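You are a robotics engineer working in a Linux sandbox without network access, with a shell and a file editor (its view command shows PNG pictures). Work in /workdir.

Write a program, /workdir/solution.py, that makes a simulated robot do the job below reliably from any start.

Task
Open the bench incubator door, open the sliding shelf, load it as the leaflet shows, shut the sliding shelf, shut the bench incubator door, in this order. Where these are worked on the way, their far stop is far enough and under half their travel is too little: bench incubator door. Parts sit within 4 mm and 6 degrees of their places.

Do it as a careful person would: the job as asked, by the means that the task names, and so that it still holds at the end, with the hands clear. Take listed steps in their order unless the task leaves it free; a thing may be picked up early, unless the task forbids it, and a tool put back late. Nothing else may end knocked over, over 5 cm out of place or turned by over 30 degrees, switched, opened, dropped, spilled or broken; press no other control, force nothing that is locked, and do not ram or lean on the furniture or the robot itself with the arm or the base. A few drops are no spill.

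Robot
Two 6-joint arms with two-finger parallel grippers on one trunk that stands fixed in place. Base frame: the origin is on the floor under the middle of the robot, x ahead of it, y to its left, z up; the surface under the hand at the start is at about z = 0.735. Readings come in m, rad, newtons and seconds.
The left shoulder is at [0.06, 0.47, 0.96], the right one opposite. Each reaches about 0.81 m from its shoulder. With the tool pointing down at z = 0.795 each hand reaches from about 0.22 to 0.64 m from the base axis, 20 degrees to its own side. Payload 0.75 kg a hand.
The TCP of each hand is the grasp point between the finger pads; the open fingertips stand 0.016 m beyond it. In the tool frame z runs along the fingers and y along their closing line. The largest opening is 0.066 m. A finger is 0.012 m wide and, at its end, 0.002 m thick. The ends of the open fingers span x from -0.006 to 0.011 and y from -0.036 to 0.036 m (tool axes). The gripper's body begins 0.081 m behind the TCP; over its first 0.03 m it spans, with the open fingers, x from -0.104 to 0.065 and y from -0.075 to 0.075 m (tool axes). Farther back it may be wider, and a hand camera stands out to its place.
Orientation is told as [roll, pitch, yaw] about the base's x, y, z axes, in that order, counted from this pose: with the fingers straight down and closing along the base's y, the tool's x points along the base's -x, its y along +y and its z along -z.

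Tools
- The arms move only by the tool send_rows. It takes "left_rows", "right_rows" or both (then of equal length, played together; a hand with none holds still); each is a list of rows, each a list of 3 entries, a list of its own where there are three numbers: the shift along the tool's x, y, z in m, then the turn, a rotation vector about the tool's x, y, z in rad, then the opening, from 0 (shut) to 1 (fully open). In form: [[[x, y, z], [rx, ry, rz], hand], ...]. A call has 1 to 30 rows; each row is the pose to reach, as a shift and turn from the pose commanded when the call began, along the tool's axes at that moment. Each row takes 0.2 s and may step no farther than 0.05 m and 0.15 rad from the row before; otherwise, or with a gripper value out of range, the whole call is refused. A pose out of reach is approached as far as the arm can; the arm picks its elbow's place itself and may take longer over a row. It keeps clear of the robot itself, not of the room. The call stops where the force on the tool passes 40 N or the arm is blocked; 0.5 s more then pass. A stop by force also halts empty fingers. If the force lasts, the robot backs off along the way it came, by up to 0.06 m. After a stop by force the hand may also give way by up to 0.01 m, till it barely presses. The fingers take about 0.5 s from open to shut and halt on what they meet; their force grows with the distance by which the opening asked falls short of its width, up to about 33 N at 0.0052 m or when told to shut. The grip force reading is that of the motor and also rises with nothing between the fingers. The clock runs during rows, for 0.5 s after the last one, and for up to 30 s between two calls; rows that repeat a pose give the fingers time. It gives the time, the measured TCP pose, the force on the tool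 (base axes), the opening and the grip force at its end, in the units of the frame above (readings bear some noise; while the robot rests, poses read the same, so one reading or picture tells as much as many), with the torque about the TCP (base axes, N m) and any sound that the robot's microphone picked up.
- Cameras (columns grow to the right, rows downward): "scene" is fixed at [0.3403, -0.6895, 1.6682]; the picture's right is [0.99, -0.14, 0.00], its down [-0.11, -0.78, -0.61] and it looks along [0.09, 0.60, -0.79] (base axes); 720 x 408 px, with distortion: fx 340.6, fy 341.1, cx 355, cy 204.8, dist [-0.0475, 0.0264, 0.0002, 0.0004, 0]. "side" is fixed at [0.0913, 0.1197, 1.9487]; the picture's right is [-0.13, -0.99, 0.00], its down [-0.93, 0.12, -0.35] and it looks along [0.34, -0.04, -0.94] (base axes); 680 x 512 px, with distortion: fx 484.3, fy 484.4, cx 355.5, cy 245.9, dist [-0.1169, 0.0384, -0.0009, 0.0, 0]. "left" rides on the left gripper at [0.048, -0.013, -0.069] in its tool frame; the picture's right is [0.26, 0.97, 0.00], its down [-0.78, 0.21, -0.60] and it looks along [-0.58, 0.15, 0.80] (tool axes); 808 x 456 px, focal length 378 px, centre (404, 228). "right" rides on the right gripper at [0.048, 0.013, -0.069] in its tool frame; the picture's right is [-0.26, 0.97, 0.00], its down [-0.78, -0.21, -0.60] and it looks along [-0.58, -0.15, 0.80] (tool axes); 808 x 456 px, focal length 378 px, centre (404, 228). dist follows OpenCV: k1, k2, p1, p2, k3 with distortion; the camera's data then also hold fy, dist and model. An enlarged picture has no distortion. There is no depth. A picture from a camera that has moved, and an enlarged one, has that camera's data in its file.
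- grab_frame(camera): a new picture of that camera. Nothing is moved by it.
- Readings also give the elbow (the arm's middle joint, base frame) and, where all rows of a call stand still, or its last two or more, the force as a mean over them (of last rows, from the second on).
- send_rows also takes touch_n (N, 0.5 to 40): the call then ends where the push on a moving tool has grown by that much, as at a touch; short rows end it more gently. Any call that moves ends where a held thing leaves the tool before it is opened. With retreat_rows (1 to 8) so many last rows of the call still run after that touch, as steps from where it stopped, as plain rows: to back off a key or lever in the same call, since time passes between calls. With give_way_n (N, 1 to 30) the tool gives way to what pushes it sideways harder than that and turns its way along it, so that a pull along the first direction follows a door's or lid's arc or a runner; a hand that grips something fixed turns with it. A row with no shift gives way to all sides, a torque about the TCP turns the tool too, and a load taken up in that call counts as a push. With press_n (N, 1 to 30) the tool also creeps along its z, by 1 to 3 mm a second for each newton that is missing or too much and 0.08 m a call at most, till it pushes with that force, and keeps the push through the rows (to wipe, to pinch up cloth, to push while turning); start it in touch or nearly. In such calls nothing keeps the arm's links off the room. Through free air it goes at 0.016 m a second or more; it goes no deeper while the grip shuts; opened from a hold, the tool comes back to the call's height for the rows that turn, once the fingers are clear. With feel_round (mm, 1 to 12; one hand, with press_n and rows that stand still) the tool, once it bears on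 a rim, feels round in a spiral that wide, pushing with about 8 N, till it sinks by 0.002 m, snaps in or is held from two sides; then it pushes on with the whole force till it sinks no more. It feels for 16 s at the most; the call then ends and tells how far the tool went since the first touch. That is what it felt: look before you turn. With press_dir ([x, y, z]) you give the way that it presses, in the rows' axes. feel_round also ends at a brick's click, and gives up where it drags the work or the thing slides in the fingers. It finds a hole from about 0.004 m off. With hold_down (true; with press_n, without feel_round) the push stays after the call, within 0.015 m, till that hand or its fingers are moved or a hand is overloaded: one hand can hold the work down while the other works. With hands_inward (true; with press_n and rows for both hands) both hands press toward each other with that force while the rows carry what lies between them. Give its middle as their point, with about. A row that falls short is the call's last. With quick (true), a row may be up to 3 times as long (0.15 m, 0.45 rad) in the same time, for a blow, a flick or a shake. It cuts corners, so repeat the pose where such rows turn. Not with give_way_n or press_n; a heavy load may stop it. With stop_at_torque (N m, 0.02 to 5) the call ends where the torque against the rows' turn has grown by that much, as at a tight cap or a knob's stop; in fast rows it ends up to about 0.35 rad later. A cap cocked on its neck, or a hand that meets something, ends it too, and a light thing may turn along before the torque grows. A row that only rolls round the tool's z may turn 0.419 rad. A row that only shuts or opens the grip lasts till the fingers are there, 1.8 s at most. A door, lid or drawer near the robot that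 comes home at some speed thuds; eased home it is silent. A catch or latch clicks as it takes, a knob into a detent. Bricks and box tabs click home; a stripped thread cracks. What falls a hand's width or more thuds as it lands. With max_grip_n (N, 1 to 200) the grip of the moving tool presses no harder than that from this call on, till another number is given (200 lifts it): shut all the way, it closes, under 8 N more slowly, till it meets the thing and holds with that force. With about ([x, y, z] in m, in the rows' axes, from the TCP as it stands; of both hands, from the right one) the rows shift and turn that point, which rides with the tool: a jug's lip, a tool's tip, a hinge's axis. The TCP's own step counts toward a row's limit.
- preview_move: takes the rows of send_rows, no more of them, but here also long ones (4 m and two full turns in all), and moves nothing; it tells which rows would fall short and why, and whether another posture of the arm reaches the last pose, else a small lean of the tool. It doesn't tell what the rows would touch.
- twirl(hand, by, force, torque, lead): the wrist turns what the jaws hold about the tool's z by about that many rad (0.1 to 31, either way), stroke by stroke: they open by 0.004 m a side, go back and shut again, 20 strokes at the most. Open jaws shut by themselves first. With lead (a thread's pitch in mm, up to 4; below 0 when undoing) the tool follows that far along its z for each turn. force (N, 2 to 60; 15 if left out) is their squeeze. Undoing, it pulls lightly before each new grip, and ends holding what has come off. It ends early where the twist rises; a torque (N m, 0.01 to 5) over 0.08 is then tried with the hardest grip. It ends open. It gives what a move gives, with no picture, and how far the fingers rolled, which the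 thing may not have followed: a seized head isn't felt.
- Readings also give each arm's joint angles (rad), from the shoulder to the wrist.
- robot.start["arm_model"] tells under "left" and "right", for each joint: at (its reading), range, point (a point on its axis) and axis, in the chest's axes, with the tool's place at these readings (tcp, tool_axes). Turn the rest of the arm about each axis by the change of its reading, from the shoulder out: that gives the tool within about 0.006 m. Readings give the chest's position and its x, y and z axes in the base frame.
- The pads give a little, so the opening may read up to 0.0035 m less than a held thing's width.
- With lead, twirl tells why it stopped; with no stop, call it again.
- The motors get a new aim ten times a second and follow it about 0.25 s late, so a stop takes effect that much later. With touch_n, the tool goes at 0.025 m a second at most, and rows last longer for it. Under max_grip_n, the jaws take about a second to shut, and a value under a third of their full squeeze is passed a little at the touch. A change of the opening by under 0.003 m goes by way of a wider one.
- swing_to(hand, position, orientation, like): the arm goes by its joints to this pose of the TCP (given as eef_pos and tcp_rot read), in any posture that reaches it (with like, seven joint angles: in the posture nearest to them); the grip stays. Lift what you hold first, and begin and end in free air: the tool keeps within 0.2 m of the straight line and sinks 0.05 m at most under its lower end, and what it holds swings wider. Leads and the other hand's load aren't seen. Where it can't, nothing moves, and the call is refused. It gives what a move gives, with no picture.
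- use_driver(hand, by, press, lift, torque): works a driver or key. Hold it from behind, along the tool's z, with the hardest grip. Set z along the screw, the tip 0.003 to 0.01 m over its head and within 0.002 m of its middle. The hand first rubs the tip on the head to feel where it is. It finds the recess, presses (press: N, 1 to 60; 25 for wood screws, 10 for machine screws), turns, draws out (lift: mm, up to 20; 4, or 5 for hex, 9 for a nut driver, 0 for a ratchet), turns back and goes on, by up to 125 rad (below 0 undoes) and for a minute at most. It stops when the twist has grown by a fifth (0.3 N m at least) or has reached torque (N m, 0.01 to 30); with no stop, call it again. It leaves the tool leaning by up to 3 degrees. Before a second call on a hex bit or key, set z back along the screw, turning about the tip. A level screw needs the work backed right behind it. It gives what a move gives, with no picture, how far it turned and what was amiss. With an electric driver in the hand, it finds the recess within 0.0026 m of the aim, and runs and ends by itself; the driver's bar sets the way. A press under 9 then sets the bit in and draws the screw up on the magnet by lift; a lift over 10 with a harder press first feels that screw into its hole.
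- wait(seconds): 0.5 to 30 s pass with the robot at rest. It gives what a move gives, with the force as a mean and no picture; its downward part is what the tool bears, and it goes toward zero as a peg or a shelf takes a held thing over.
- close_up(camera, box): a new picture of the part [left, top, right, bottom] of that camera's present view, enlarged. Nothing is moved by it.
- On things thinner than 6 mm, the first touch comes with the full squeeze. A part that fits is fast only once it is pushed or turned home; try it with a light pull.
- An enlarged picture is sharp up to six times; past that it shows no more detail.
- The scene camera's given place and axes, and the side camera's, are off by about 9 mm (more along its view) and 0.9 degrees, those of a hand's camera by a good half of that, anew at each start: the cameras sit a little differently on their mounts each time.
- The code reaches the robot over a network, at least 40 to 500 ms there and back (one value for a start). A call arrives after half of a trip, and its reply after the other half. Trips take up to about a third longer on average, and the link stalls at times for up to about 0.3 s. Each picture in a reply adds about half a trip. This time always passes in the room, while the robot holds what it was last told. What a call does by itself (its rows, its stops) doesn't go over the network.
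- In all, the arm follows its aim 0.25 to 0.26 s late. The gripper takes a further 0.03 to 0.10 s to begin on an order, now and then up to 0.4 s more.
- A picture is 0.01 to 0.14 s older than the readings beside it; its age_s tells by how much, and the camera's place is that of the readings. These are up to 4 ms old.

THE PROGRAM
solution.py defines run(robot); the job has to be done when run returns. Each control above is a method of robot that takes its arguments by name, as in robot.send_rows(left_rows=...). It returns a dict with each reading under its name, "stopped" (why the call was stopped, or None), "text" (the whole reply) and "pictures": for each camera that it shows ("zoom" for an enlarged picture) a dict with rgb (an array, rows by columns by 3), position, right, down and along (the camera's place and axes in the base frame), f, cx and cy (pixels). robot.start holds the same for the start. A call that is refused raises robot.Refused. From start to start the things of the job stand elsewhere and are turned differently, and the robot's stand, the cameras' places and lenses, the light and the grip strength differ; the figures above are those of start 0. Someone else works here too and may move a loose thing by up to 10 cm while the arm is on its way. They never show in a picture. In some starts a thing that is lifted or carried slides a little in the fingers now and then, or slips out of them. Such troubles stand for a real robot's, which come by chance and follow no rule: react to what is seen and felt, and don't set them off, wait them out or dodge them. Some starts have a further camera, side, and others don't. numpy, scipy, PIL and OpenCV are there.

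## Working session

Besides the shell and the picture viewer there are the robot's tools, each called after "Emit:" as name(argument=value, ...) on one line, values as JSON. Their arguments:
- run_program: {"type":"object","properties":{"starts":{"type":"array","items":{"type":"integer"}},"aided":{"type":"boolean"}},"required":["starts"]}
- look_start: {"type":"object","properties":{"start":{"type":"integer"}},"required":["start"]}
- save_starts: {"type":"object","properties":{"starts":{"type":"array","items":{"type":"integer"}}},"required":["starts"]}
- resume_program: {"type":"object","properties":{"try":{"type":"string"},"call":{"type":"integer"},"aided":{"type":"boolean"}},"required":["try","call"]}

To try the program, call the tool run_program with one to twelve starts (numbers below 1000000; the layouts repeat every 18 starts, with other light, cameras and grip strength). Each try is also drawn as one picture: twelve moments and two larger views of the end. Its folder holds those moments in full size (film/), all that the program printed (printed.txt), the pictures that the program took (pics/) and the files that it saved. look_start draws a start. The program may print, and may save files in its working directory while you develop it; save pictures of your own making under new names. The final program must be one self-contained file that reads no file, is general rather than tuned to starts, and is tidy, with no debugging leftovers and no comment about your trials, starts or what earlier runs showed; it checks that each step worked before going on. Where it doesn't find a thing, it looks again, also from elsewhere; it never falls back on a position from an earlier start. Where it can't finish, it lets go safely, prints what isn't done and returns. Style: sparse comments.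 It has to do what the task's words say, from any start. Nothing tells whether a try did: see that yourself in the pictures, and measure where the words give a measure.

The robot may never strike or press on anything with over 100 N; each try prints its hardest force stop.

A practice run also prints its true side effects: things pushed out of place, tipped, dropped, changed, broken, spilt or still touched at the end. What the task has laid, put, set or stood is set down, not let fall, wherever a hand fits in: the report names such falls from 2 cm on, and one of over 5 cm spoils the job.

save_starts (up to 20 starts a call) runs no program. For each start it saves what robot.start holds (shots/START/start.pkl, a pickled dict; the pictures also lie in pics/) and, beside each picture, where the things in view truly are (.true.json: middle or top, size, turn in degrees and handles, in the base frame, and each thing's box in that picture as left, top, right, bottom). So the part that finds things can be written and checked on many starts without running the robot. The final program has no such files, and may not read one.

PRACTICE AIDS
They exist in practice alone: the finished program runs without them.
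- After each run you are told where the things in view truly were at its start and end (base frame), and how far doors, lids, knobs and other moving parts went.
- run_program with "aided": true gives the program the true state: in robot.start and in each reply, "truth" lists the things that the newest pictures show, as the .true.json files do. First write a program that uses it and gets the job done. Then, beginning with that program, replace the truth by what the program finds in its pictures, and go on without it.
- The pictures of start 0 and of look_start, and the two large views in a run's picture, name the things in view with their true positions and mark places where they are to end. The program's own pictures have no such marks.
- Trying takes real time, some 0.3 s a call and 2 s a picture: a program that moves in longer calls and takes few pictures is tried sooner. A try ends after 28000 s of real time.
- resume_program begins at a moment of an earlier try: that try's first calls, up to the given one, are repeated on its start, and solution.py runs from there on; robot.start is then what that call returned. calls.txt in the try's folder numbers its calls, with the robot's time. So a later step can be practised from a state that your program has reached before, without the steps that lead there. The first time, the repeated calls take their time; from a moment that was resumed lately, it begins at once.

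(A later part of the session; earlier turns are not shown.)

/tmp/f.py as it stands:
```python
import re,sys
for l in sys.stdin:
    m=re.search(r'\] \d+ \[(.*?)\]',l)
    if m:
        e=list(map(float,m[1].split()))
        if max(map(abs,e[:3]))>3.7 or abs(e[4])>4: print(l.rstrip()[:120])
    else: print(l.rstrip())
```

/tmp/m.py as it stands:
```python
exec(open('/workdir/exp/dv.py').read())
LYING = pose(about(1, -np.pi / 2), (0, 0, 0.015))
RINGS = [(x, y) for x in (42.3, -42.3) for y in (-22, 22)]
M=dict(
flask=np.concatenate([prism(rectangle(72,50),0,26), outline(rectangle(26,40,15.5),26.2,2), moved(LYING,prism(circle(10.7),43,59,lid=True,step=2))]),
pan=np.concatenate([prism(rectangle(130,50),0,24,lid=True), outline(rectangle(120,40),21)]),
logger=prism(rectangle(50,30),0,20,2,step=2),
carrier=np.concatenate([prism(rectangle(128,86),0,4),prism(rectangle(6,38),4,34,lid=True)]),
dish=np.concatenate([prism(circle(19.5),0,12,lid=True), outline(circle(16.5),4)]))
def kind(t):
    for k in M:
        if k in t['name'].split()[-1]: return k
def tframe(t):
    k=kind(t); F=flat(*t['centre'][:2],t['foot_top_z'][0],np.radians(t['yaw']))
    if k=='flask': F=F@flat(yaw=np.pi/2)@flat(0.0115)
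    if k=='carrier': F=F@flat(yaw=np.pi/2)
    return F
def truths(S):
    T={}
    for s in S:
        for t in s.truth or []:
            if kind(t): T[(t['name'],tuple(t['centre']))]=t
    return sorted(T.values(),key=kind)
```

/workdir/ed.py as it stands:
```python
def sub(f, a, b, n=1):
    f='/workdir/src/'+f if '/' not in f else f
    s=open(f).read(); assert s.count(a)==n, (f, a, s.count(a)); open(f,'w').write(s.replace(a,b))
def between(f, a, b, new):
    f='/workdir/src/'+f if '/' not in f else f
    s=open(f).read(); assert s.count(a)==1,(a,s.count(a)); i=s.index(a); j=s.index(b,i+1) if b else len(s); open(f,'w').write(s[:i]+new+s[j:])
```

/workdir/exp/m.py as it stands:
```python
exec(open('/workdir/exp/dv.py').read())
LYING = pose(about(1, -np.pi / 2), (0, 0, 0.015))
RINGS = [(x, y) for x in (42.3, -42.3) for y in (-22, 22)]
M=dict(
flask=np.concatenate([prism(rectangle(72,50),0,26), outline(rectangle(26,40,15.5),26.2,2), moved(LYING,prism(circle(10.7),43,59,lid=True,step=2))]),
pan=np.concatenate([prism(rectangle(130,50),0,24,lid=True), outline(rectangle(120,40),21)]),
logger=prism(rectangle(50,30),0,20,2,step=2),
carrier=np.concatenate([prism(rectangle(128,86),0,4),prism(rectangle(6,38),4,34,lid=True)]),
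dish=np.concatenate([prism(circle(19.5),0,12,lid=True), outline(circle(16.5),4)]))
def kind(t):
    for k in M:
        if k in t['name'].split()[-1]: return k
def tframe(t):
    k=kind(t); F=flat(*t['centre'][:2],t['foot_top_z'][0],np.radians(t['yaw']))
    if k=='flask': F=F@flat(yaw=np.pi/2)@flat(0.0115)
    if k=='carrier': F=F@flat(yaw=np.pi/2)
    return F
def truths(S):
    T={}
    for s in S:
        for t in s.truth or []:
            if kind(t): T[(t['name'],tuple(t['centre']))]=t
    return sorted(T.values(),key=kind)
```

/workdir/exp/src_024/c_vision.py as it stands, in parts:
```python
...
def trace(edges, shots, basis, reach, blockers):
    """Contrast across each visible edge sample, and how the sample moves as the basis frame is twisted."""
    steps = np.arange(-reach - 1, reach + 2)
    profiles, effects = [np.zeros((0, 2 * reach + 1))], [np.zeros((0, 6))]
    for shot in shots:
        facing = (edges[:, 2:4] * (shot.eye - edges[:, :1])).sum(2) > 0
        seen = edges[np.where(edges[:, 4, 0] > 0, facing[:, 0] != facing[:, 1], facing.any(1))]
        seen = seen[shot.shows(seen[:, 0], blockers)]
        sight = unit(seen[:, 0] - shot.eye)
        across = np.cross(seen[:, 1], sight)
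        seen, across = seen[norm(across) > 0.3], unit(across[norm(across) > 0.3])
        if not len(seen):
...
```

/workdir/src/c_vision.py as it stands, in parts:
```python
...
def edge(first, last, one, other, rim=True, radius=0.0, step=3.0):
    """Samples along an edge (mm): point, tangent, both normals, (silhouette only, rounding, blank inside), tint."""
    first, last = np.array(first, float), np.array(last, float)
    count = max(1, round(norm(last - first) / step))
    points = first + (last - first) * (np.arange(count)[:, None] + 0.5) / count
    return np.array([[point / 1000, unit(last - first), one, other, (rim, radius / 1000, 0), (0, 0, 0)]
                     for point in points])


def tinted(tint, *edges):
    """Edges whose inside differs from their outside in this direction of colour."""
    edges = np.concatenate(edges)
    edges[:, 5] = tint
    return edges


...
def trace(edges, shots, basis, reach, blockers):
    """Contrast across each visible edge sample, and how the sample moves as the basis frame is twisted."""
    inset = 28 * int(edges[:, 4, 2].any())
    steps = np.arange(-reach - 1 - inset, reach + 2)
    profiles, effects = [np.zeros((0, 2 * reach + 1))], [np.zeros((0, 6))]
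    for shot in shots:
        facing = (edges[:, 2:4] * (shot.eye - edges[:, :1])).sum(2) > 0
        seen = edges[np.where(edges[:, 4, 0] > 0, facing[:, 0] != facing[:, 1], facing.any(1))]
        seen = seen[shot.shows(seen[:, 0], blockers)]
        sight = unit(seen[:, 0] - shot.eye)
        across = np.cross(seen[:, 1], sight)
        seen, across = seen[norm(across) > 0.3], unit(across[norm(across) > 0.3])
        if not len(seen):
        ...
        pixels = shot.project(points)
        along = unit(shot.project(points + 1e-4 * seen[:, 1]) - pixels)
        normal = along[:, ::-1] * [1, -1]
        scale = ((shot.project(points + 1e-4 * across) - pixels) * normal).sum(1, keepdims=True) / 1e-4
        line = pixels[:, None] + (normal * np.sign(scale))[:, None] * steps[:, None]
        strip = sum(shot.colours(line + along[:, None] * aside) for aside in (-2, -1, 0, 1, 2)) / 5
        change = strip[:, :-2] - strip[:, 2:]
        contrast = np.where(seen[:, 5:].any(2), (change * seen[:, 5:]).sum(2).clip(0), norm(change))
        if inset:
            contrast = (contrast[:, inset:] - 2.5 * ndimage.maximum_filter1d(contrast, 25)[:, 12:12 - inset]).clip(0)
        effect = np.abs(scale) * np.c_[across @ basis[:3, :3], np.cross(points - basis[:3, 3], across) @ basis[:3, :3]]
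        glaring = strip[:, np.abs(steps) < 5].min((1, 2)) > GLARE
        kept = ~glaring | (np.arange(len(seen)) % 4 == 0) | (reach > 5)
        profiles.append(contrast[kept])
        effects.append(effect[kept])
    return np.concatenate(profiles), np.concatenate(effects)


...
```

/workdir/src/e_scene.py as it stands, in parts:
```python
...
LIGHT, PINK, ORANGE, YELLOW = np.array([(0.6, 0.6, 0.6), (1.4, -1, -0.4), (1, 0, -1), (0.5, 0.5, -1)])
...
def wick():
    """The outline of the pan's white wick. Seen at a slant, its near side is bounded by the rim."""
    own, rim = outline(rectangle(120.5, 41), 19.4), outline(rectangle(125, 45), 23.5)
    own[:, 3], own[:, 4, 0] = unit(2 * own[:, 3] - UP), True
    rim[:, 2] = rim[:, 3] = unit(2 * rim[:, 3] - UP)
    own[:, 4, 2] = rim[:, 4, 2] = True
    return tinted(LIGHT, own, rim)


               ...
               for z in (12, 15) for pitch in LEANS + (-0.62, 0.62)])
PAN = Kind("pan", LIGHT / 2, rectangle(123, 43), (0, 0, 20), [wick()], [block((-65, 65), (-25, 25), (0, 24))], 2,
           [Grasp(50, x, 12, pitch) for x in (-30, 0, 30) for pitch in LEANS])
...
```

```bash
cd /workdir; export OMP_NUM_THREADS=1; cat ed.py; SH="4_13:267 4_8:213 4_8:251 4_1:94 4_3:200 4_8:294" python3 exp/ld.py "pan', 50" v | cut -c1-110
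```

```text
def sub(f, a, b, n=1):
    f='/workdir/src/'+f if '/' not in f else f
    s=open(f).read(); assert s.count(a)==n, (f, a, s.count(a)); open(f,'w').write(s.replace(a,b))
def between(f, a, b, new):
    f='/workdir/src/'+f if '/' not in f else f
    s=open(f).read(); assert s.count(a)==1,(a,s.count(a)); i=s.index(a); j=s.index(b,i+1) if b else len(s); open(f,'w').write(s[:i]+new+s[j:])
3_0 210 (0, 0, 0.0, 0.0) [0.49] 78 [ 3.4  0.8 -2.3  0.3  0.5] [3.3, 0.8, -2.2] 0.3deg tilt0
3_0 216 (0, 0, 0.0, 0.0) [0.22] 80 [ 1.3  1.9  0.7  0.4 -0.6] [0.6, 1.4, 0.7] 0.4deg tilt1
3_0 232 (0, 0, 0.0, 0.0) [0.36] 80 [-0.3  1.4 -2.7 -0.4  1.3] [-0.3, 2.4, -1.8] -0.1deg tilt0
3_0 238 (0, 0, 0.0, 0.0) [0.45] 80 [ 0.9  0.4 -1.1 -0.2  1. ] [0.8, 1.3, -0.7] -0.1deg tilt1
3_0 304 (0, 0, 0.0, 0.0) [0.31] 103 [ 0.6  3.2  1.3 -0.1  1.4] [-0.1, 0.7, -1.3] 0.4deg tilt0
3_0 309 (0, 0, 0.0, 0.0) [0.42] 104 [ 0.3  3.4 -0.9  0.2  0.5] [0.4, 3.6, -0.0] 0.3deg tilt1
3_1 91 (0.25, 0, 0.0, 0.0) [0.82] 83 [-0.7 -3.1 -0.6  0.6  0.7] [-7.0, -1.9, 1.3] 0.6deg tilt0
3_1 97 (0.25, 0, 0.0, 0.0) [0.66] 85 [ 0.5 -1.6 -0.9 -0.2  0.4] [1.1, -1.5, -1.0] -0.0deg tilt0
3_1 168 (0, 0, 0.0, 0.0) [0.63] 84 [ 1.1 -1.8 -3.1 -0.1  0.3] [0.4, -1.8, -2.9] -0.1deg tilt0
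3_1 173 (0, 0, 0.0, 0.0) [0.49] 83 [-0.3 -1.2 -2.1  0.  -0.2] [-0.4, -1.5, -2.0] 0.1deg tilt1
3_2 90 (0, 0, 0.0, 0.0) [0.47] 75 [ 0.7 -1.5 -2.  -0.2  0.1] [0.6, -0.4, -1.2] 0.1deg tilt0
3_2 96 (0, 0, 0.0, 0.0) [0.63] 77 [ 2.7  0.8 -0.5  0.5 -0. ] [2.5, 0.9, -0.3] 0.5deg tilt1
3_2 207 (0, 0, 0.0, 0.0) [0.62] 75 [ 2.7  0.2 -0.5  0.7  0.3] [1.8, 0.2, -0.2] 0.5deg tilt0
3_2 212 (0, 0, 0.0, 0.0) [0.35] 74 [-0.5  2.4 -2.3 -0.   0.6] [0.5, -1.2, -0.2] -0.1deg tilt0
3_3 92 (0, 0, 0.0, 0.0) [0.54] 74 [-0.9 -2.4  0.2 -0.5  0.8] [-0.6, -2.0, 0.9] -0.4deg tilt0
3_3 95 (0, 0, 0.0, 0.0) [0.59] 73 [-1.1 -2.5  0.7 -0.2  0.5] [-2.3, -1.4, 1.2] -0.3deg tilt0
3_5 216 (-0.5, 0, 0.0, 0.0) [0.39] 84 [-0.2 -0.1 -0.4 -0.4  0.4] [-1.2, 1.2, -0.2] -0.3deg tilt0
3_5 221 (-0.5, 0, 0.0, 0.0) [0.48] 85 [ 1.3  0.2 -0.8 -0.1  0.2] [1.2, 0.4, -0.3] -0.1deg tilt0
3_7 210 (0, 0, 0.0, 0.0) [0.5] 79 [ 1.   0.6 -1.4 -0.1  0.3] [-0.3, 1.5, 0.0] -0.2deg tilt0
3_7 215 (0, 0, 0.0, 0.0) [0.21] 79 [-0.2  1.5 -0.3 -0.3  0.1] [-0.9, 1.6, -0.5] -0.3deg tilt0
3_7 231 (0, 0, 0.0, 0.0) [0.42] 73 [-1.   1.7 -1.1 -0.1  0.2] [-0.9, 1.7, -1.0] -0.0deg tilt0
3_7 236 (0, 0, 0.0, 0.0) [0.4] 73 [-1.7  0.5 -1.1  0.1 -0. ] [-1.6, 0.2, -0.6] 0.1deg tilt1
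3_8 230 (0, 0, 0.0, 0.0) [0.69] 80 [ 0.4 -1.4 -0.9  0.2  0.2] [-1.1, -1.3, 0.5] 0.0deg tilt0
3_8 236 (0, 0, 0.0, 0.0) [0.29] 80 [ 1.  -0.1 -0.4  0.1  0.5] [0.3, -0.4, -0.6] 0.0deg tilt0
3_8 252 (0, 0, 0.0, 0.0) [0.28] 78 [-0.   1.5 -0.7 -0.1  0.7] [-0.4, 1.7, 0.4] 0.3deg tilt0
3_8 259 (0, 0, 0.0, 0.0) [0.39] 79 [-0.4 -0.5 -1.6 -0.6  1.2] [-0.3, 0.4, -1.2] -0.3deg tilt0
3_9 190 (-0.25, 0, 0.0, 0.0) [0.69] 104 [ 1.6 -1.9 -0.7  0.1  0.3] [-1.5, -2.7, 0.4] -0.0deg tilt0
3_9 196 (-0.25, 0, 0.0, 0.0) [0.42] 104 [ 2.   0.7 -1.2 -0.2 -0.6] [1.2, -1.9, -0.9] -0.4deg tilt1
3_9 213 (0, 0, 0.0, 0.0) [0.43] 55 [-0.3  0.6 -0.1  0.3  1.3] [-0.6, 0.9, 0.3] 0.3deg tilt0
3_9 219 (0, 0, 0.0, 0.0) [0.51] 55 [ 0.1  0.4 -1.  -0.3 -0.3] [0.8, 6.2, 0.9] -0.4deg tilt1
4_1 94 (0.25, 0, 0.0, 0.0) [0.75] 83 [ 0.2 -4.8 -0.6  0.   0.5] [2.2, -4.3, 1.2] -0.1deg tilt0
4_1 100 (0.25, 0, 0.0, 0.0) [0.63] 82 [ 0.9 -3.2 -1.2  0.3 -0.9] [-1.9, -4.1, 1.4] 0.3deg tilt1
4_1 168 (0, 0, 0.0, 0.0) [0.61] 85 [ 1.3 -3.2 -2.6  0.2  0.2] [1.7, -3.0, -2.1] 0.3deg tilt0
4_1 173 (0, 0, 0.0, 0.0) [0.56] 82 [ 1.8 -2.6 -1.7 -0.   0.7] [2.0, -2.7, -1.2] -0.1deg tilt1
4_10 217 (0, 0, 0.0, 0.0) [0.53] 82 [ 1.2  0.4 -0.9 -0.2  0.1] [1.2, 0.5, -0.9] -0.3deg tilt0
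4_10 224 (0, 0, 0.0, 0.0) [0.26] 83 [ 0.3  1.4 -0.2  0.   0.3] [-0.4, 1.1, -0.5] -0.1deg tilt0
4_10 242 (0, 0, 0.0, 0.0) [0.39] 77 [-1.1  2.6 -2.9  0.1  0.6] [-1.1, 2.5, -1.9] 0.1deg tilt0
4_10 248 (0, 0, 0.0, 0.0) [0.43] 76 [-0.6 -0.2 -1.2  0.   0. ] [-0.5, 1.2, -0.2] -0.3deg tilt1
4_11 91 (0, 0, 0.0, 0.0) [0.36] 104 [ 0.8 -3.3 -0.7  0.5  1.9] [0.4, -0.5, 0.0] 0.5deg tilt0
4_11 94 (0, 0, 0.0, 0.0) [0.19] 104 [-0.3 -2.9 -1.3 -0.2  1.9] [0.7, -0.3, -0.5] -0.3deg tilt0
4_11 201 (0, 0, 0.0, 0.0) [0.29] 74 [1.9 2.  0.2 0.6 0.2] [1.0, 0.1, -0.3] 0.6deg tilt0
4_11 207 (0, 0, 0.0, 0.0) [0.19] 75 [ 0.1  1.8  1.2 -0.2  0.3] [-0.1, 0.0, -0.5] -0.2deg tilt0
4_11 224 (0, 0, 0.0, 0.0) [0.31] 74 [ 0.   2.8  1.7 -0.5  0.6] [-0.6, 1.9, -1.3] -0.1deg tilt0
4_11 230 (0, 0, 0.0, 0.0) [0.54] 74 [-0.  -1.6 -1.7 -0.3  1. ] [0.2, 0.2, -0.6] -0.4deg tilt0
4_12 185 (0, 0, 0.0, 0.0) [0.33] 74 [ 0.4 -0.8 -1.9  0.3  1.9] [0.4, -0.5, -1.0] 0.3deg tilt0
4_12 223 (0, 0, 0.0, 0.0) [0.33] 74 [-0.1 -1.5 -2.8 -0.3  1.7] [-0.3, -1.2, -0.9] -0.2deg tilt0
4_12 229 (0, 0, 0.0, 0.0) [0.26] 74 [ 0.6  1.9 -2.8  0.1  0.9] [0.6, 2.3, -2.2] 0.3deg tilt1
4_12 246 (0, 0, 0.0, 0.0) [0.38] 74 [-0.   0.4 -2.   0.3  0.3] [-0.0, 0.2, -1.6] 0.2deg tilt0
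4_12 252 (0, 0, 0.0, 0.0) [0.4] 74 [-0.2  1.1 -1.2  0.3 -0.3] [-0.2, 0.5, -0.9] 0.3deg tilt1
4_13 262 (0, 0, 0.0, 0.0) [0.35] 72 [ 1.2  2.4  0.1 -1.1  1.3] [1.3, 3.3, -0.6] -1.0deg tilt0
4_13 267 (0, 0, 0.0, 0.0) [0.1] 74 [ 0.5  1.5  6.1 -0.4 -0.2] [0.7, 1.1, -1.0] -0.3deg tilt1
4_13 286 (0, 0, 0.0, 0.0) [0.35] 69 [-0.2  0.1 -2.3  0.1  0.4] [-0.2, 0.3, -2.0] 0.1deg tilt0
4_13 292 (0, 0, 0.0, 0.0) [0.52] 69 [ 0.1 -2.5 -2.2  0.3  0.4] [0.1, -2.2, -0.6] 0.5deg tilt1
4_14 90 (0, 0, 0.0, 0.0) [0.52] 79 [ 0.6  0.4 -1.6  0.1  1.2] [-0.2, 0.5, -1.2] 0.0deg tilt0
4_14 95 (0, 0, 0.0, 0.0) [0.56] 79 [ 1.6  1.  -2.7 -0.4 -1. ] [2.2, 1.5, -1.9] -0.1deg tilt2
4_14 202 (0, 0, 0.0, 0.0) [0.56] 80 [ 1.6  1.  -3.   0.2  0.8] [2.2, 1.5, -2.1] 0.4deg tilt0
4_14 207 (0, 0, 0.0, 0.0) [0.36] 80 [ 0.1  2.2 -1.1 -0.3  0.3] [-0.0, 2.8, -0.8] -0.0deg tilt1
4_2 93 (0, 0, 0.0, 0.0) [0.4] 74 [-0.2  1.5 -1.2  0.1  0.2] [0.5, 1.1, -0.1] 0.1deg tilt0
4_2 98 (0, 0, 0.0, 0.0) [0.63] 75 [ 2.4  0.9 -0.8 -0.2  0. ] [-0.1, 0.0, 0.9] -0.1deg tilt1
4_2 220 (0, 0, 0.0, 0.0) [0.64] 75 [ 2.9  0.4 -0.4 -0.2  0.2] [2.2, 0.3, -0.2] -0.3deg tilt0
4_2 226 (0, 0, 0.0, 0.0) [0.34] 75 [-1.1  2.1 -2.3  0.1 -0.7] [-0.8, 1.0, -1.3] 0.3deg tilt1
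4_3 106 (-0.5, 0, 0.0, 0.0) [0.68] 98 [ 0.6 -1.6 -0.2 -0.5  0.2] [0.4, -1.4, -0.0] -0.4deg tilt0
4_3 113 (-0.5, 0, 0.0, 0.0) [0.64] 100 [-0.1 -1.  -2.7 -0.6 -0.8] [0.0, -1.0, -2.6] -0.4deg tilt1
4_3 200 (0, 0, 0.0, 0.0) [0.63] 80 [ 4.5 -2.7 -4.7 -0.5  0.4] [3.9, -2.5, -4.4] -0.5deg tilt0
4_3 205 (0, 0, 0.0, 0.0) [0.47] 79 [ 0.9 -2.6 -2.6 -0.1 -0.6] [1.1, -0.5, -2.2] -0.2deg tilt1
4_6 94 (0, 0, 0.0, 0.0) [0.28] 79 [ 0.5  0.5 -1.   0.9  0.2] [-0.1, 0.2, -0.8] 0.6deg tilt0
4_6 99 (0, 0, 0.0, 0.0) [0.54] 79 [-0.   0.1 -2.1  0.5  0.6] [0.5, 0.3, -2.0] 0.2deg tilt0
4_6 261 (0, 0, 0.0, 0.0) [0.53] 78 [ 0.7  0.3 -1.6  0.4  0.8] [1.4, 0.6, -1.5] 0.1deg tilt0
4_6 267 (0, 0, 0.0, 0.0) [0.2] 79 [ 0.6 -0.2 -0.4  0.3  0.3] [-0.0, 0.5, -0.7] -0.0deg tilt0
4_6 284 (0, 0, 0.0, 0.0) [0.32] 79 [-0.5 -2.  -1.4 -0.1  1. ] [-0.7, -1.1, -0.1] 0.4deg tilt0
4_6 290 (0, 0, 0.0, 0.0) [0.38] 79 [ 0.1 -1.8 -1.8 -0.2  1.4] [-0.1, -1.1, -1.4] 0.4deg tilt0
4_6 361 (0, 0, 0.0, 0.0) [0.29] 79 [ 0.1 -2.1 -1.2 -0.4  0.7] [-0.0, -2.1, 0.2] -0.4deg tilt0
4_6 367 (0, 0, 0.0, 0.0) [0.36] 79 [ 0.6 -2.4 -2.2  0.3 -0.3] [0.8, -2.2, -1.2] 0.3deg tilt1
4_8 208 (0, 0, 0.0, 0.0) [0.67] 80 [ 0.7 -0.8 -0.8  0.2  0.2] [0.7, -0.7, -0.7] 0.1deg tilt0
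4_8 213 (0, 0, 0.0, 0.0) [0.26] 79 [ 0.9  0.7  5.6 -0.1 -0.7] [1.2, -6.2, 11.9] -0.2deg tilt1
4_8 220 (0, 0, 0.0, 0.0) [0.3] 85 [ 0.7  0.5  5.5 -0.5  2.6] [1.1, -7.0, 11.7] -0.4deg tilt0
4_8 227 (0, 0, 0.0, 0.0) [0.53] 84 [ 0.  -1.  -1.   0.4 -0.7] [-2.3, 2.7, 8.9] 0.6deg tilt1
4_8 251 (0, 0, 0.0, 0.0) [0.37] 82 [ 0.1 -1.6  5.7  0.2  6.9] [-2.3, 2.7, 9.7] -0.1deg tilt0
4_8 257 (0, 0, 0.0, 0.0) [0.2] 81 [1.  1.1 5.4 0.4 6.9] [1.2, -7.2, 12.2] -0.1deg tilt1
4_8 264 (0, 0, 0.0, 0.0) [0.22] 81 [1.7 1.  4.7 0.7 5.9] [1.8, -7.7, 10.8] 0.2deg tilt0
4_8 267 (0, 0, 0.0, 0.0) [0.24] 81 [1.1 1.9 5.  0.2 5.7] [1.2, -6.5, 12.0] -0.2deg tilt1
4_8 274 (0, 0, 0.0, 0.0) [0.22] 81 [0.8 1.2 4.9 0.5 4.7] [0.9, -7.4, 11.8] 0.2deg tilt0
4_8 277 (0, 0, 0.0, 0.0) [0.25] 81 [1.3 1.1 5.3 0.3 3.5] [1.4, -7.5, 12.2] 0.0deg tilt1
4_8 284 (0, 0, 0.0, 0.0) [0.28] 84 [1.4 1.9 5.1 0.6 3.5] [1.5, -7.1, 12.1] 0.3deg tilt0
4_8 287 (0, 0, 0.0, 0.0) [0.22] 81 [1.5 1.9 4.9 0.3 2.7] [1.6, -7.1, 11.9] 0.0deg tilt1
4_8 294 (0, 0, 0.0, 0.0) [0.32] 84 [1.3 2.1 5.1 0.3 2.5] [1.4, -7.0, 12.1] 0.1deg tilt0
4_8 297 (0, 0, 0.0, 0.0) [0.34] 84 [ 0.1  1.8 -3.1  0.   0. ] [0.7, -7.3, 11.5] -0.3deg tilt1
4_8 304 (0, 0, 0.0, 0.0) [0.33] 84 [ 0.8  1.5 -2.5 -0.   0.7] [1.4, -7.8, 12.0] -0.4deg tilt0
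4_8 307 (0, 0, 0.0, 0.0) [0.34] 84 [ 0.9  1.6 -3.4  0.2  0.9] [1.6, -7.7, 11.1] -0.1deg tilt0
4_8 314 (0, 0, 0.0, 0.0) [0.29] 84 [ 1.   1.8 -2.8  0.3  1.7] [1.6, -7.8, 11.9] -0.0deg tilt0
('pan', 50, 0) 51 new rms [1.04 1.68 2.89 0.31 2.  ] max [2.7 3.4 6.1 0.7 6.9] old rms [1.17 4.13 6.39 0.27] m
```

View /workdir/v/a.png

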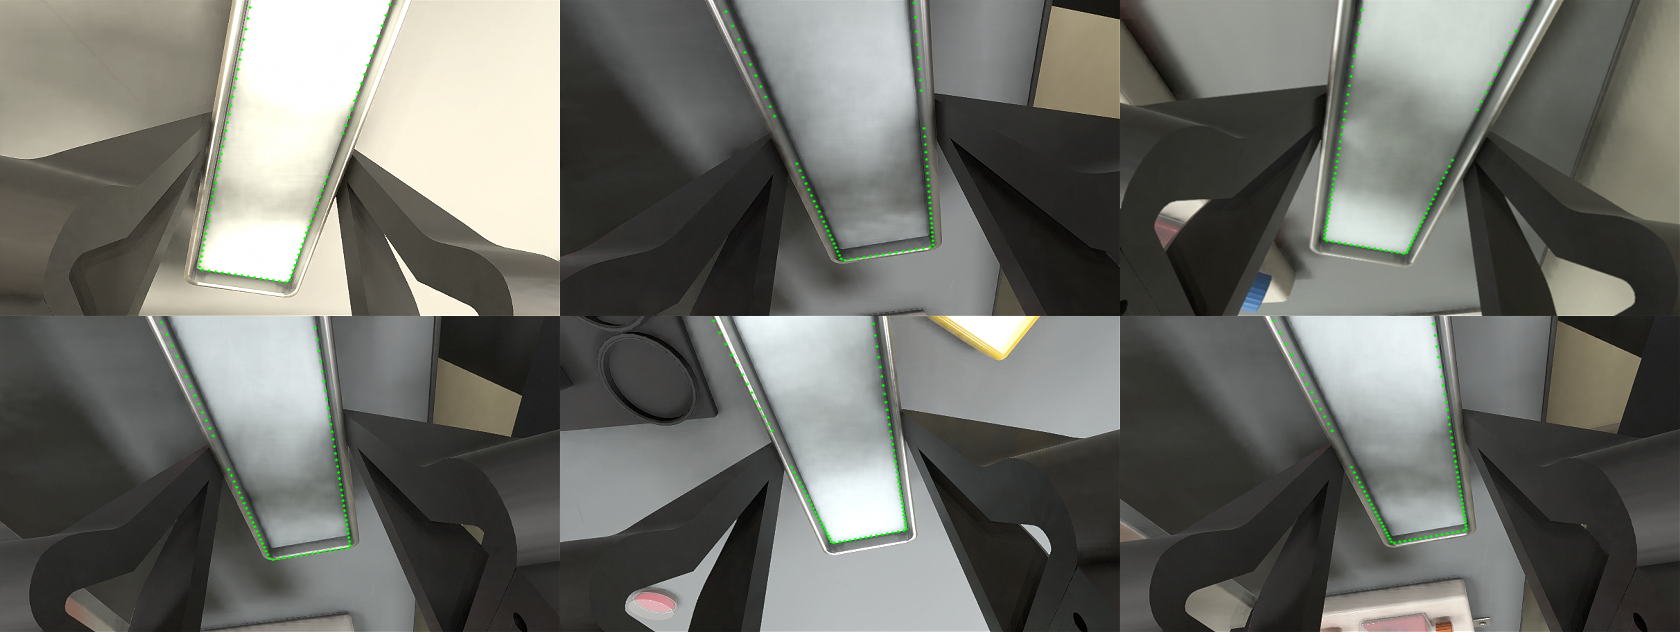

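```bash
cd /workdir; export OMP_NUM_THREADS=1; python3 - <<'E'
from ed import *
sub('c_vision.py',"    inset = 28 * int(edges[:, 4, 2].any())\n    steps = np.arange(-reach - 1 - inset, reach + 2)\n","    steps = np.arange(-reach - 1, reach + 2)\n")
sub('c_vision.py',"        if inset:\n            contrast = (contrast[:, inset:] - 2.5 * ndimage.maximum_filter1d(contrast, 25)[:, 12:12 - inset]).clip(0)\n","")
sub('c_vision.py',"(silhouette only, rounding, blank inside)","(silhouette only, rounding, 0)")
sub('e_scene.py',"    own[:, 4, 2] = rim[:, 4, 2] = True\n","")
sub('e_scene.py',"[wick()], [block","[wick()] + eval(os.environ.get('RIM', '[]')), [block")
E
diff src/c_vision.py exp/src_024/c_vision.py; head -20 exp/dv.py
(RIM="[]" python3 exp/ld.py 'pan' v | python3 /tmp/f.py > /tmp/o_a.txt) & (RIM="[prism(rectangle(130,50),0,24,1.2)]" python3 exp/ld.py 'pan' v | python3 /tmp/f.py > /tmp/o_b.txt) ; wait; tail -n 22 /tmp/o_a.txt /tmp/o_b.txt
```

```text
59c59
<     """Samples along an edge (mm): point, tangent, both normals, (silhouette only, rounding, 0), tint."""
---
>     """Samples along an edge (mm): point, tangent, both faces' normals, (silhouette only, rounding), tint."""
134c134
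<         glaring = strip[:, np.abs(steps) < 5].min((1, 2)) > GLARE
---
>         glaring = strip[:, reach - 3:reach + 6].min((1, 2)) > GLARE
import sys,glob,pickle,os,time,json
sys.path.insert(0,'/workdir/exp')
from base import loadrun
for f in sorted(glob.glob('/workdir/src/[a-y]_*.py')): exec(compile(open(f).read(),f,'exec'))
np.set_printoptions(precision=2,suppress=True,linewidth=190)
def dbg(*a): print(*a)
def off(*a): return ''
class FR:
    def __init__(s,st): s.start=st
def mkarms(st):
    link=Link(FR(st)); return link,[Arm(link,h) for h in ('left','right')]
def start(s=4): return pickle.load(open(f'/workdir/shots/{s}/start.pkl','rb'))
def load(d,cal=None):
    d=glob.glob(f'/workdir/runs/{d}')[0]; st,L=loadrun(d)
    if 'arm_model' not in st or 'left' not in st['pictures'] or 'right' not in st['pictures']: st=start(4)
    link,A=mkarms(st); f=cal or d+'/cal.pkl'
    if os.path.exists(f):
        c=pickle.load(open(f,'rb'))
        for a in A: a.offsets,a.mount,a.given_mount=c[a.name]
    S=[]
==> /tmp/o_a.txt <==
4_14 274 (0.52, 1, 1.6, 0.0) [0.84] 50 [ 4.5  0.2  1.9 -0.3 11.1] [-2.6, 0.1, 2.3] -0.8deg tilt2
4_14 281 (0.52, 1, 1.6, 0.0) [0.79] 46 [ 4.2  0.7  3.  -0.6 11.1] [-2.5, 0.6, 3.0] -1.0deg tilt4
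4_14 284 (0.52, 1, 1.6, 0.0) [0.78] 52 [ 3.3  0.3  3.4 -0.5 10.6] [-3.1, 0.1, 3.5] -0.7deg tilt3
4_3 200 (0, 0, 0.0, 0.0) [0.69] 81 [ 3.8 -2.5 -4.4 -0.5  0.6] [3.9, -2.5, -4.4] -0.5deg tilt0
4_8 213 (0, 0, 0.0, 0.0) [0.8] 74 [ 1.2 -6.3 11.9 -0.2  0.7] [1.2, -6.2, 11.9] -0.2deg tilt1
4_8 220 (0, 0, 0.0, 0.0) [0.71] 74 [ 1.  -7.2 11.  -0.6  0.7] [1.1, -7.0, 11.7] -0.4deg tilt0
4_8 227 (0, 0, 0.0, 0.0) [0.74] 70 [-5.4 11.3  9.7  0.2 -0.4] [-2.3, 2.7, 8.9] 0.6deg tilt1
4_8 251 (0, 0, 0.0, 0.0) [0.73] 77 [-1.9  2.8 10.6 -0.5  0.7] [-2.3, 2.7, 9.7] -0.1deg tilt0
4_8 257 (0, 0, 0.0, 0.0) [0.82] 74 [ 1.2 -7.  12.2 -0.2  0.1] [1.2, -7.2, 12.2] -0.1deg tilt1
4_8 264 (0, 0, 0.0, 0.0) [0.66] 74 [ 1.8 -7.5 10.8  0.1  0.6] [1.8, -7.7, 10.8] 0.2deg tilt0
4_8 267 (0, 0, 0.0, 0.0) [0.83] 75 [ 1.2 -6.4 12.  -0.2  0.3] [1.2, -6.5, 12.0] -0.2deg tilt1
4_8 274 (0, 0, 0.0, 0.0) [0.72] 74 [ 0.9 -7.6 11.   0.1  0.9] [0.9, -7.4, 11.8] 0.2deg tilt0
4_8 277 (0, 0, 0.0, 0.0) [0.73] 74 [ 1.4 -7.8 11.4 -0.1  0.2] [1.4, -7.5, 12.2] 0.0deg tilt1
4_8 284 (0, 0, 0.0, 0.0) [0.72] 74 [ 1.4 -7.4 11.3  0.2  1. ] [1.5, -7.1, 12.1] 0.3deg tilt0
4_8 287 (0, 0, 0.0, 0.0) [0.73] 74 [ 1.6 -7.5 11.1 -0.1 -0.4] [1.6, -7.1, 11.9] 0.0deg tilt1
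4_8 294 (0, 0, 0.0, 0.0) [0.74] 74 [ 1.3 -7.5 11.3 -0.   0.8] [1.4, -7.0, 12.1] 0.1deg tilt0
4_8 297 (0, 0, 0.0, 0.0) [0.83] 75 [ 0.7 -7.3 11.5 -0.3 -0.7] [0.7, -7.3, 11.5] -0.3deg tilt1
4_8 304 (0, 0, 0.0, 0.0) [0.82] 74 [ 1.4 -7.7 12.  -0.4  0.5] [1.4, -7.8, 12.0] -0.4deg tilt0
4_8 307 (0, 0, 0.0, 0.0) [0.84] 74 [ 1.6 -7.7 11.1 -0.1  0.3] [1.6, -7.7, 11.1] -0.1deg tilt0
4_8 314 (0, 0, 0.0, 0.0) [0.83] 74 [ 1.6 -7.7 11.8 -0.   0.6] [1.6, -7.8, 11.9] -0.0deg tilt0
('pan', 50, 0) 51 new rms [1.32 4.55 6.23 0.26 0.62] max [ 5.4 11.3 12.2  0.6  1.4] old rms [1.17 4.13 6.39 0.27] max [ 2.5  7.8 12.2  0.6] sup [0.55 0.66 0.75]
('pan', 2.4, 1) 122 new rms [1.53 1.38 1.8  0.62 2.27] max [ 4.5  4.2  4.   2.7 11.1] old rms [1.88 1.52 1.53 0.61] max [4.1 4.4 3.5 2. ] sup [0.68 0.78 0.82]

==> /tmp/o_b.txt <==
4_10 266 (0.52, 1, 1.6, 0.0) [0.76] 90 [-4.8  0.6  3.1  0.1  1. ] [-4.2, 1.2, 2.6] -0.4deg tilt3
4_10 268 (0.52, 1, 1.6, 0.0) [0.8] 88 [-5.5  0.7  4.8  0.9 -0.2] [-3.8, 1.4, 3.4] 0.1deg tilt2
4_10 270 (0.52, 1, 1.6, 0.0) [0.8] 88 [-5.  -0.4  4.3  0.7 -0.5] [-3.8, 0.8, 3.0] -0.2deg tilt2
4_10 272 (0.52, 1, 1.6, 0.0) [0.8] 89 [-4.4 -1.2  4.   0.3 -0.3] [-3.1, 0.1, 2.7] -0.4deg tilt2
4_10 274 (0.52, 1, 1.6, 0.0) [0.79] 83 [-5.8  0.6  4.4  0.5 -0.5] [-2.1, 0.9, 1.6] 0.5deg tilt2
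4_10 277 (0.52, 1, 1.6, 0.0) [0.78] 84 [-5.4  0.9  4.4 -0.2  1.1] [-1.6, 1.1, 1.5] -0.2deg tilt1
4_10 280 (0.52, 1, 1.6, 0.0) [0.82] 76 [-5.7  0.7  3.7  0.7 -0.8] [-1.7, 0.8, 1.4] 0.8deg tilt1
4_10 284 (0.52, 1, 1.6, 0.0) [0.88] 57 [-5.   0.8  4.6 -0.   3. ] [-1.0, 1.0, 1.5] 0.1deg tilt0
4_11 258 (0.52, 1, 1.6, 0.0) [0.79] 80 [-3.8  0.   3.  -0.2  0. ] [-1.5, 0.1, 0.8] -1.0deg tilt2
4_11 264 (0.52, 1, 1.6, 0.0) [0.86] 65 [-3.9 -0.1  2.5  0.1  1.2] [-0.7, -0.0, -0.4] -0.1deg tilt1
4_12 287 (0.52, 1, 1.6, 0.0) [0.84] 54 [-3.9 -0.9  3.1 -0.3  1.3] [-1.8, -1.0, 1.2] 0.1deg tilt1
4_13 334 (0.52, 1, 1.6, 0.0) [0.85] 57 [-3.5 -0.9  3.1  0.8 -5.9] [-3.1, 0.7, 3.4] 0.4deg tilt9
4_13 337 (0.52, 1, 1.6, 0.0) [0.86] 57 [-3.3 -1.   3.1  0.8 -4.7] [-3.0, 0.6, 3.5] 0.4deg tilt7
4_13 349 (0.52, 1, 1.6, 0.0) [0.81] 58 [-3.8 -1.1  1.1  0.   1.4] [-3.3, 0.5, 1.2] -0.2deg tilt0
4_2 247 (0.52, 1, 1.6, 0.0) [0.74] 75 [-0.6 -0.  -0.9 -1.   4.1] [-0.9, -0.4, 0.6] -1.0deg tilt2
4_3 200 (0, 0, 0.0, 0.0) [0.55] 155 [ 1.4 -1.8 -4.  -0.8  2.1] [3.9, -2.5, -4.4] -0.5deg tilt0
4_6 312 (0.52, 1, 1.6, 0.0) [0.77] 103 [-1.7 -3.8  1.1  0.2  2.9] [4.1, -1.8, 0.1] 0.1deg tilt9
4_6 394 (0.52, 1, 1.6, 0.0) [0.78] 91 [-3.8 -2.8  0.8 -0.2  0.3] [-0.4, -2.5, -1.8] 0.1deg tilt1
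4_6 399 (0.52, 1, 1.6, 0.0) [0.79] 83 [-4.1 -3.   0.9 -0.3 -0.3] [-0.3, -2.8, -1.2] 0.2deg tilt1
4_8 251 (0, 0, 0.0, 0.0) [0.46] 165 [ 0.4 -2.7  5.2  0.5  7.2] [-2.3, 2.7, 9.7] -0.1deg tilt0
('pan', 50, 0) 51 new rms [0.77 1.44 1.02 0.31 0.61] max [1.9 4.1 2.6 0.7 1.6] old rms [1.17 4.13 6.39 0.27] max [ 2.5  7.8 12.2  0.6] sup [0.47 0.56 0.67]
('pan', 2.4, 1) 122 new rms [2.77 1.63 1.92 1.2  2.16] max [5.8 4.3 4.8 2.9 6.7] old rms [1.88 1.52 1.53 0.61] max [4.1 4.4 3.5 2. ] sup [0.6  0.69 0.75]
```

```bash
cd /workdir; export OMP_NUM_THREADS=1; python3 - <<'E'
from ed import *
sub('c_vision.py',"    steps = np.arange(-reach - 1, reach + 2)\n","    inset = 28 * int(edges[:, 4, 2].any())\n    steps = np.arange(-reach - 1 - inset, reach + 2)\n")
sub('c_vision.py',"        effect = np.abs(scale)","""        if inset:
            inner = (ndimage.maximum_filter1d(contrast, 25)[:, 12:12 - inset] - float(os.environ.get('FL',0))).clip(0)
            contrast = (contrast[:, inset:] - float(os.environ.get('FA',2.5)) * seen[:, 4, 2:] * inner).clip(0)
        effect = np.abs(scale)""")
sub('c_vision.py',"(silhouette only, rounding, 0)","(silhouette only, rounding, blank inside)")
sub('e_scene.py',"    return tinted(LIGHT, own, rim)","    own[:, 4, 2] = rim[:, 4, 2] = True\n    return tinted(LIGHT, own, rim)")
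E
t() { echo "$@"; env "$@" python3 exp/ld.py 'pan' | sed 's/old rms.*sup/sup/'; }
(t FL=8 RIM="[]" > /tmp/a1;  t FL=8 RIM="[prism(rectangle(130,50),0,24,1.2,6)]" > /tmp/a2; t FL=15 RIM="[]" > /tmp/a5) & t FL=0 RIM="[prism(rectangle(130,50),0,24,1.2)]" > /tmp/a3; t FL=8 RIM="[prism(rectangle(130,50),24,24)]" > /tmp/a4;  t FL=8 RIM="[prism(rectangle(130,50),0,24)]" > /tmp/a6; wait; cat /tmp/a[1-6]
```

```text
FL=8 RIM=[]
('pan', 50, 0) 51 new rms [1.05 2.85 2.48 0.33 1.33] max [2.9 7.  4.3 0.8 8. ] sup [0.37 0.52 0.57]
('pan', 2.4, 1) 122 new rms [1.25 1.45 1.64 0.48 0.94] max [3.2 4.3 3.7 1.2 5.6] sup [0.6  0.71 0.79]
FL=8 RIM=[prism(rectangle(130,50),0,24,1.2,6)]
('pan', 50, 0) 51 new rms [1.25 2.26 2.46 0.3  0.87] max [3.6 4.1 4.  0.7 2.5] sup [0.41 0.44 0.52]
('pan', 2.4, 1) 122 new rms [1.95 1.53 1.83 0.92 2.09] max [5.1 4.3 4.6 2.  5.2] sup [0.49 0.64 0.7 ]
FL=0 RIM=[prism(rectangle(130,50),0,24,1.2)]
('pan', 50, 0) 51 new rms [1.14 1.73 1.4  0.3  0.85] max [4.  3.7 3.9 0.7 2.1] sup [0.33 0.4  0.47]
('pan', 2.4, 1) 122 new rms [2.68 1.46 2.17 0.83 1.94] max [5.  4.4 5.2 2.3 6.1] sup [0.45 0.59 0.67]
FL=8 RIM=[prism(rectangle(130,50),24,24)]
('pan', 50, 0) 51 new rms [1.23 1.84 1.96 0.34 0.74] max [4.5 5.  3.9 0.8 2.1] sup [0.38 0.48 0.52]
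('pan', 2.4, 1) 122 new rms [2.18 1.4  2.18 0.51 1.33] max [5.1 4.2 4.6 1.4 7.4] sup [0.6  0.72 0.78]
FL=15 RIM=[]
('pan', 50, 0) 51 new rms [1.07 2.27 2.31 0.29 0.65] max [2.9 4.1 3.8 0.6 1.9] sup [0.53 0.58 0.65]
('pan', 2.4, 1) 122 new rms [1.45 1.42 1.73 0.43 0.92] max [3.8 4.3 4.  0.9 4.9] sup [0.7  0.76 0.82]
FL=8 RIM=[prism(rectangle(130,50),0,24)]
('pan', 50, 0) 51 new rms [1.25 1.79 1.97 0.34 0.74] max [4.5 5.  3.9 0.8 2.1] sup [0.35 0.48 0.52]
('pan', 2.4, 1) 122 new rms [2.33 1.36 2.29 0.54 1.86] max [4.2 4.2 5.6 1.2 7.6] sup [0.6  0.7  0.77]
```

```bash
cd /workdir; export OMP_NUM_THREADS=1; t() { echo "$@"; env "$@" python3 exp/ld.py 'pan' | sed 's/old rms.*sup/sup/'; }
(t FL=12 > /tmp/a1;  t FL=20 > /tmp/a2) & t FL=15 FA=4 > /tmp/a3; t FL=26 FA=4 > /tmp/a4; wait; cat /tmp/a[1-4]; cat exp/ev2.py
```

```text
FL=12
('pan', 50, 0) 51 new rms [1.1  2.44 2.42 0.29 0.67] max [3.  4.1 3.9 0.6 1.4] sup [0.5  0.56 0.62]
('pan', 2.4, 1) 122 new rms [1.35 1.42 1.67 0.47 0.92] max [3.7 4.3 4.  1.1 5. ] sup [0.69 0.75 0.81]
FL=20
('pan', 50, 0) 51 new rms [1.04 2.06 2.1  0.28 0.64] max [2.7 4.  3.5 0.6 2. ] sup [0.55 0.62 0.67]
('pan', 2.4, 1) 122 new rms [1.35 1.41 1.67 0.51 1.17] max [3.6 4.3 3.9 2.2 6.2] sup [0.7  0.77 0.83]
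FL=15 FA=4
('pan', 50, 0) 51 new rms [1.11 2.17 2.44 0.29 0.7 ] max [3.  3.9 3.8 0.6 1.4] sup [0.48 0.58 0.63]
('pan', 2.4, 1) 122 new rms [1.38 1.43 1.67 0.46 0.93] max [3.7 4.3 4.  1.  4.9] sup [0.7  0.75 0.81]
FL=26 FA=4
('pan', 50, 0) 51 new rms [0.91 1.51 1.66 0.24 0.65] max [2.3 3.7 2.9 0.5 2. ] sup [0.5  0.64 0.69]
('pan', 2.4, 1) 122 new rms [1.51 1.4  1.75 0.4  0.88] max [3.6 4.3 3.9 1.5 5.1] sup [0.67 0.79 0.83]
exec(open('/workdir/exp/m.py').read())
np.set_printoptions(precision=1)
for d in sys.argv[1:]:
    L=[]; dbg=lambda *a:L.append(a)
    A,S=load(d,cal='none'); S=[s for s in S if s.call<=80]; T=truths(S)
    J=Job.__new__(Job); J.hands=J.left,J.right=A; J.shots=[]; J.sweep=lambda:S; t0=time.process_time()
    _lv=Calibration.level
    def lv(s,*a): v=s.values[:24].copy(); _lv(s,*a); print('  dv',(s.values[:24]-v)*1e3)
    Calibration.level=lv; J.survey(); Calibration.level=_lv
    b=J.bench; cab=b.cabinet; W=flat(.51,round(cab[1,3]/.05)*.05,cab[2,3])@inverse(cab); P=np.array([tframe(t)[:3,3] for t in T])
    D=np.array([min((W@t.frame)[:3,3]-P,key=norm) for t in b.things])*1e3
    print(d,round(time.process_time()-t0),'s cab',[l[4:] for l in L if l[0]=='cabinet'][-1]); print(D.T); print('  ',' '.join(f'{l[1][:3]} {l[2][-2][1]}/{l[2][-1][1]}' for l in L[-6:]))
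    pickle.dump({a.name: (a.offsets, a.mount, a.given_mount) for a in A}, open(f'/workdir/runs/{d}/cal.pkl', 'wb'))
```

```bash
cd /workdir; export OMP_NUM_THREADS=1; python3 - <<'E'
from ed import *
between('c_vision.py',"        if inset:\n","        effect = np.abs(scale)","""        if inset:
            inner = ndimage.maximum_filter1d(contrast, 25)[:, 12:12 - inset]
            contrast = (contrast[:, inset:] - 4 * (inner - 25).clip(0)).clip(0)
""")
sub('e_scene.py',"[wick()] + eval(os.environ.get('RIM', '[]')), [block","[wick()], [block")
E
sed -i '$d' exp/ev2.py
python3 exp/ld.py pan | sed 's/old rms.*sup/sup/' & python3 exp/ev2.py 024_start8 024_start13 023_start0 | grep -v dv; wait
```

```text
('pan', 50, 0) 51 new rms [0.97 1.53 1.83 0.28 0.68] max [2.3 3.7 3.  0.7 1.9] sup [0.56 0.62 0.68]
('pan', 2.4, 1) 122 new rms [1.46 1.42 1.74 0.46 1.15] max [3.6 4.3 3.9 1.9 5.3] sup [0.69 0.78 0.83]
024_start8 36 s cab (np.float64(0.6360106598284905), 1822, array([506.8,  -0. , 734. ]), np.float64(0.0505753168032665))
[[-0.3 -0.5 -0.3 -0.2  0.2 -0.2  0.   0.  -0.4 -0.4  0.2 -0.1 -0.1]
 [-0.6 -0.2  0.1 -0.1 -0.5  0.5  0.3  1.1  0.3  0.3  0.9  0.8  0.4]
 [-0.4  0.4  0.6 -0.1 -0.1 -0.5 -0.1 -0.1 -0.1 -0.2 -0.3 -0.3 -0.1]]
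   pan 0.63/0.27 car 0.7/0.07 log 0.55/0.09 dis 0.71/0.15 ora 0.66/0.1 blu 0.67/0.1
024_start13 34 s cab (np.float64(0.6808089836188934), 1915, array([514.8,  51.4, 733.4]), np.float64(-0.01963069960994851))
[[-1.3 -0.6 -0.7 -0.2  0.2 -0.1  0.2 -1.2 -0.3 -1.1 -1.  -1.1 -1.1]
 [ 0.6 -1.7 -0.2 -0.6  0.   0.5  0.6 -1.6 -1.3 -1.7 -1.3 -1.6 -1.2]
 [-0.7 -0.2  0.5 -0.  -0.  -0.   0.1  0.5  0.2  0.   0.4  0.2  0.3]]
   pan 0.56/0.14 car 0.72/0.37 log 0.54/0.17 dis 0.65/0.17 ora 0.66/0.1 blu 0.7/0.08
023_start0 37 s cab (np.float64(0.6487389972452181), 1792, array([513.4,  45. , 734.1]), np.float64(-0.33059756084526715))
[[-0.3 -1.1  0.2 -0.5 -0.7  0.2 -0.8 -1.3 -0.6 -1.3 -1.4 -1.4 -0.9]
 [ 0.3  1.7  0.7  0.1  1.6  0.5  1.4  1.3  1.5  0.8  2.1  1.5  1. ]
 [-1.   0.3  0.3 -0.8 -0.4 -0.4  0.   0.4  0.9  0.   1.   0.   1.1]]
   pan 0.56/0.25 car 0.63/0.09 log 0.47/0.14 dis 0.58/0.19 ora 0.64/0.13 blu 0.66/0.11
```

```bash
cd /workdir; export OMP_NUM_THREADS=1; cat exp/sl.py; python3 exp/sl.py '02[34]_*' | cut -c1-250; ls runs/024_start2 | grep -v state; cat runs/024_start2/printed.txt | tail -5
```

```text
# sl.py glob: slip-outs
import sys,glob,pickle,re,numpy as np
np.set_printoptions(precision=0,suppress=True,linewidth=200)
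for d in sorted(glob.glob('runs/'+sys.argv[1])):
    if not glob.glob(d+'/log.pkl'): continue
    st,L=pickle.load(open(d+'/log.pkl','rb')); lines=open(d+'/dbg.txt').readlines(); n=0
    for k,l in enumerate(lines):
        m=re.match(r'\[(\d+)\]\s+MOVE (.*) (left|right) \d+ (\(.*?\))',l)
        if m: kind,arm,args=m[2],m[3],m[4]
        m=re.match(r'\[(\d+)\]\s+gripped',l)
        if m: g=L[int(m[1])-1]['read']; n+=1
        m=re.match(r'\[(\d+)\] REPLY.*left the tool',l)
        if m:
            r=L[int(m[1])-1]['read']; sk=[x for x in lines[k:] if 'SEEK' in x and 'tilt' in x][:1]
            print(d[5:],m[1],'pick',n,kind,arm,args,'dt',round(r['time_s']-g['time_s'],1),'from',np.array(g[arm+'_eef_pos'])*1e3,'by',(np.array(r[arm+'_eef_pos'])-g[arm+'_eef_pos'])*1e3,'thud' in l,re.findall(r'tilt\d+',sk[0])[:1] if sk else '')
023_start1 314 pick 7 carrier right (6, 0, 20, -0.25, 0, 1.6, 0.0) dt 8.6 from [ 274. -305.  764.] by [ 15.  11. 232.] True ['tilt0']
023_start5 426 pick 10 dish left (38.5, 0, 10, 0.15, 0, 0.0, 0.0) dt 71.2 from [248.  22. 755.] by [ 89. 113. 222.] True ['tilt0']
024_start1 337 pick 8 carrier left (6, 0, 20, 0, 0, 1.6, 0.0) dt 7.8 from [257.  27. 767.] by [  9.  12. 168.] False ['tilt0']
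024_start12 187 pick 3 pan right (50, 0, 12, 0, 0, 0.0, 0.0) dt 7.2 from [ 444. -307.  757.] by [ 14.   7. 203.] False ['tilt0']
024_start13 110 pick 2 carrier left (6, 0, 20, 0, 0, 1.6, 0.0) dt 2.4 from [264. 115. 766.] by [ 1. -0. 26.] False ['tilt0']
024_start14 231 pick 5 pan left (2.4, 64, 24, 0.52, 1, 1.6, 0.0) dt 11.7 from [429. 166. 857.] by [23. 12. 21.] False ['tilt9']
024_start14 287 pick 6 pan left (2.4, 64, 24, 0.52, 1, 1.6, 0.0) dt 52.0 from [443. 179. 860.] by [  67. -158.   15.] False ['tilt10']
024_start14 439 pick 10 carrier right (6, 0, 20, 0, 0, 1.6, 0.0) dt 8.1 from [ 456. -321.  766.] by [ -2.  15. 216.] True ['tilt0']
024_start2 612 pick 13 dish left (38.5, 0, 10, 0.15, 0, 0.0, 0.0) dt 9.1 from [270. 144. 752.] by [142. -37. 166.] True ['tilt180']
024_start6 213 pick 3 carrier left (6, 0, 20, -0.5, 0, 1.6, 0.0) dt 82.5 from [458.  61. 766.] by [-37. 514.  35.] False ['tilt0']
024_start6 446 pick 10 logger left (50, 0, 15, 0.25, 0, 1.6, 0.0) dt 2.3 from [267. -19. 764.] by [ 1. -2. 27.] False ['tilt0']
024_start8 317 pick 5 pan right (50, 0, 12, 0, 0, 0.0, 0.0) dt 93.9 from [ 424. -275.  770.] by [-30.  96. 233.] True 
cal.pkl
calls.txt
dbg.txt
film
film.png
log.pkl
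pics
printed.txt
solution.py
Stopped while loading one dish: the dish is not where it was. Not done: loading one dish, loading one dish, loading one dish, loading one dish, loading one orange flask, loading one orange flask, loading one orange flask, loading one blue flask, loading one blue flask, loading one blue flask, checking the dishes, shutting the shelf, shutting the door, clearing the hands
```

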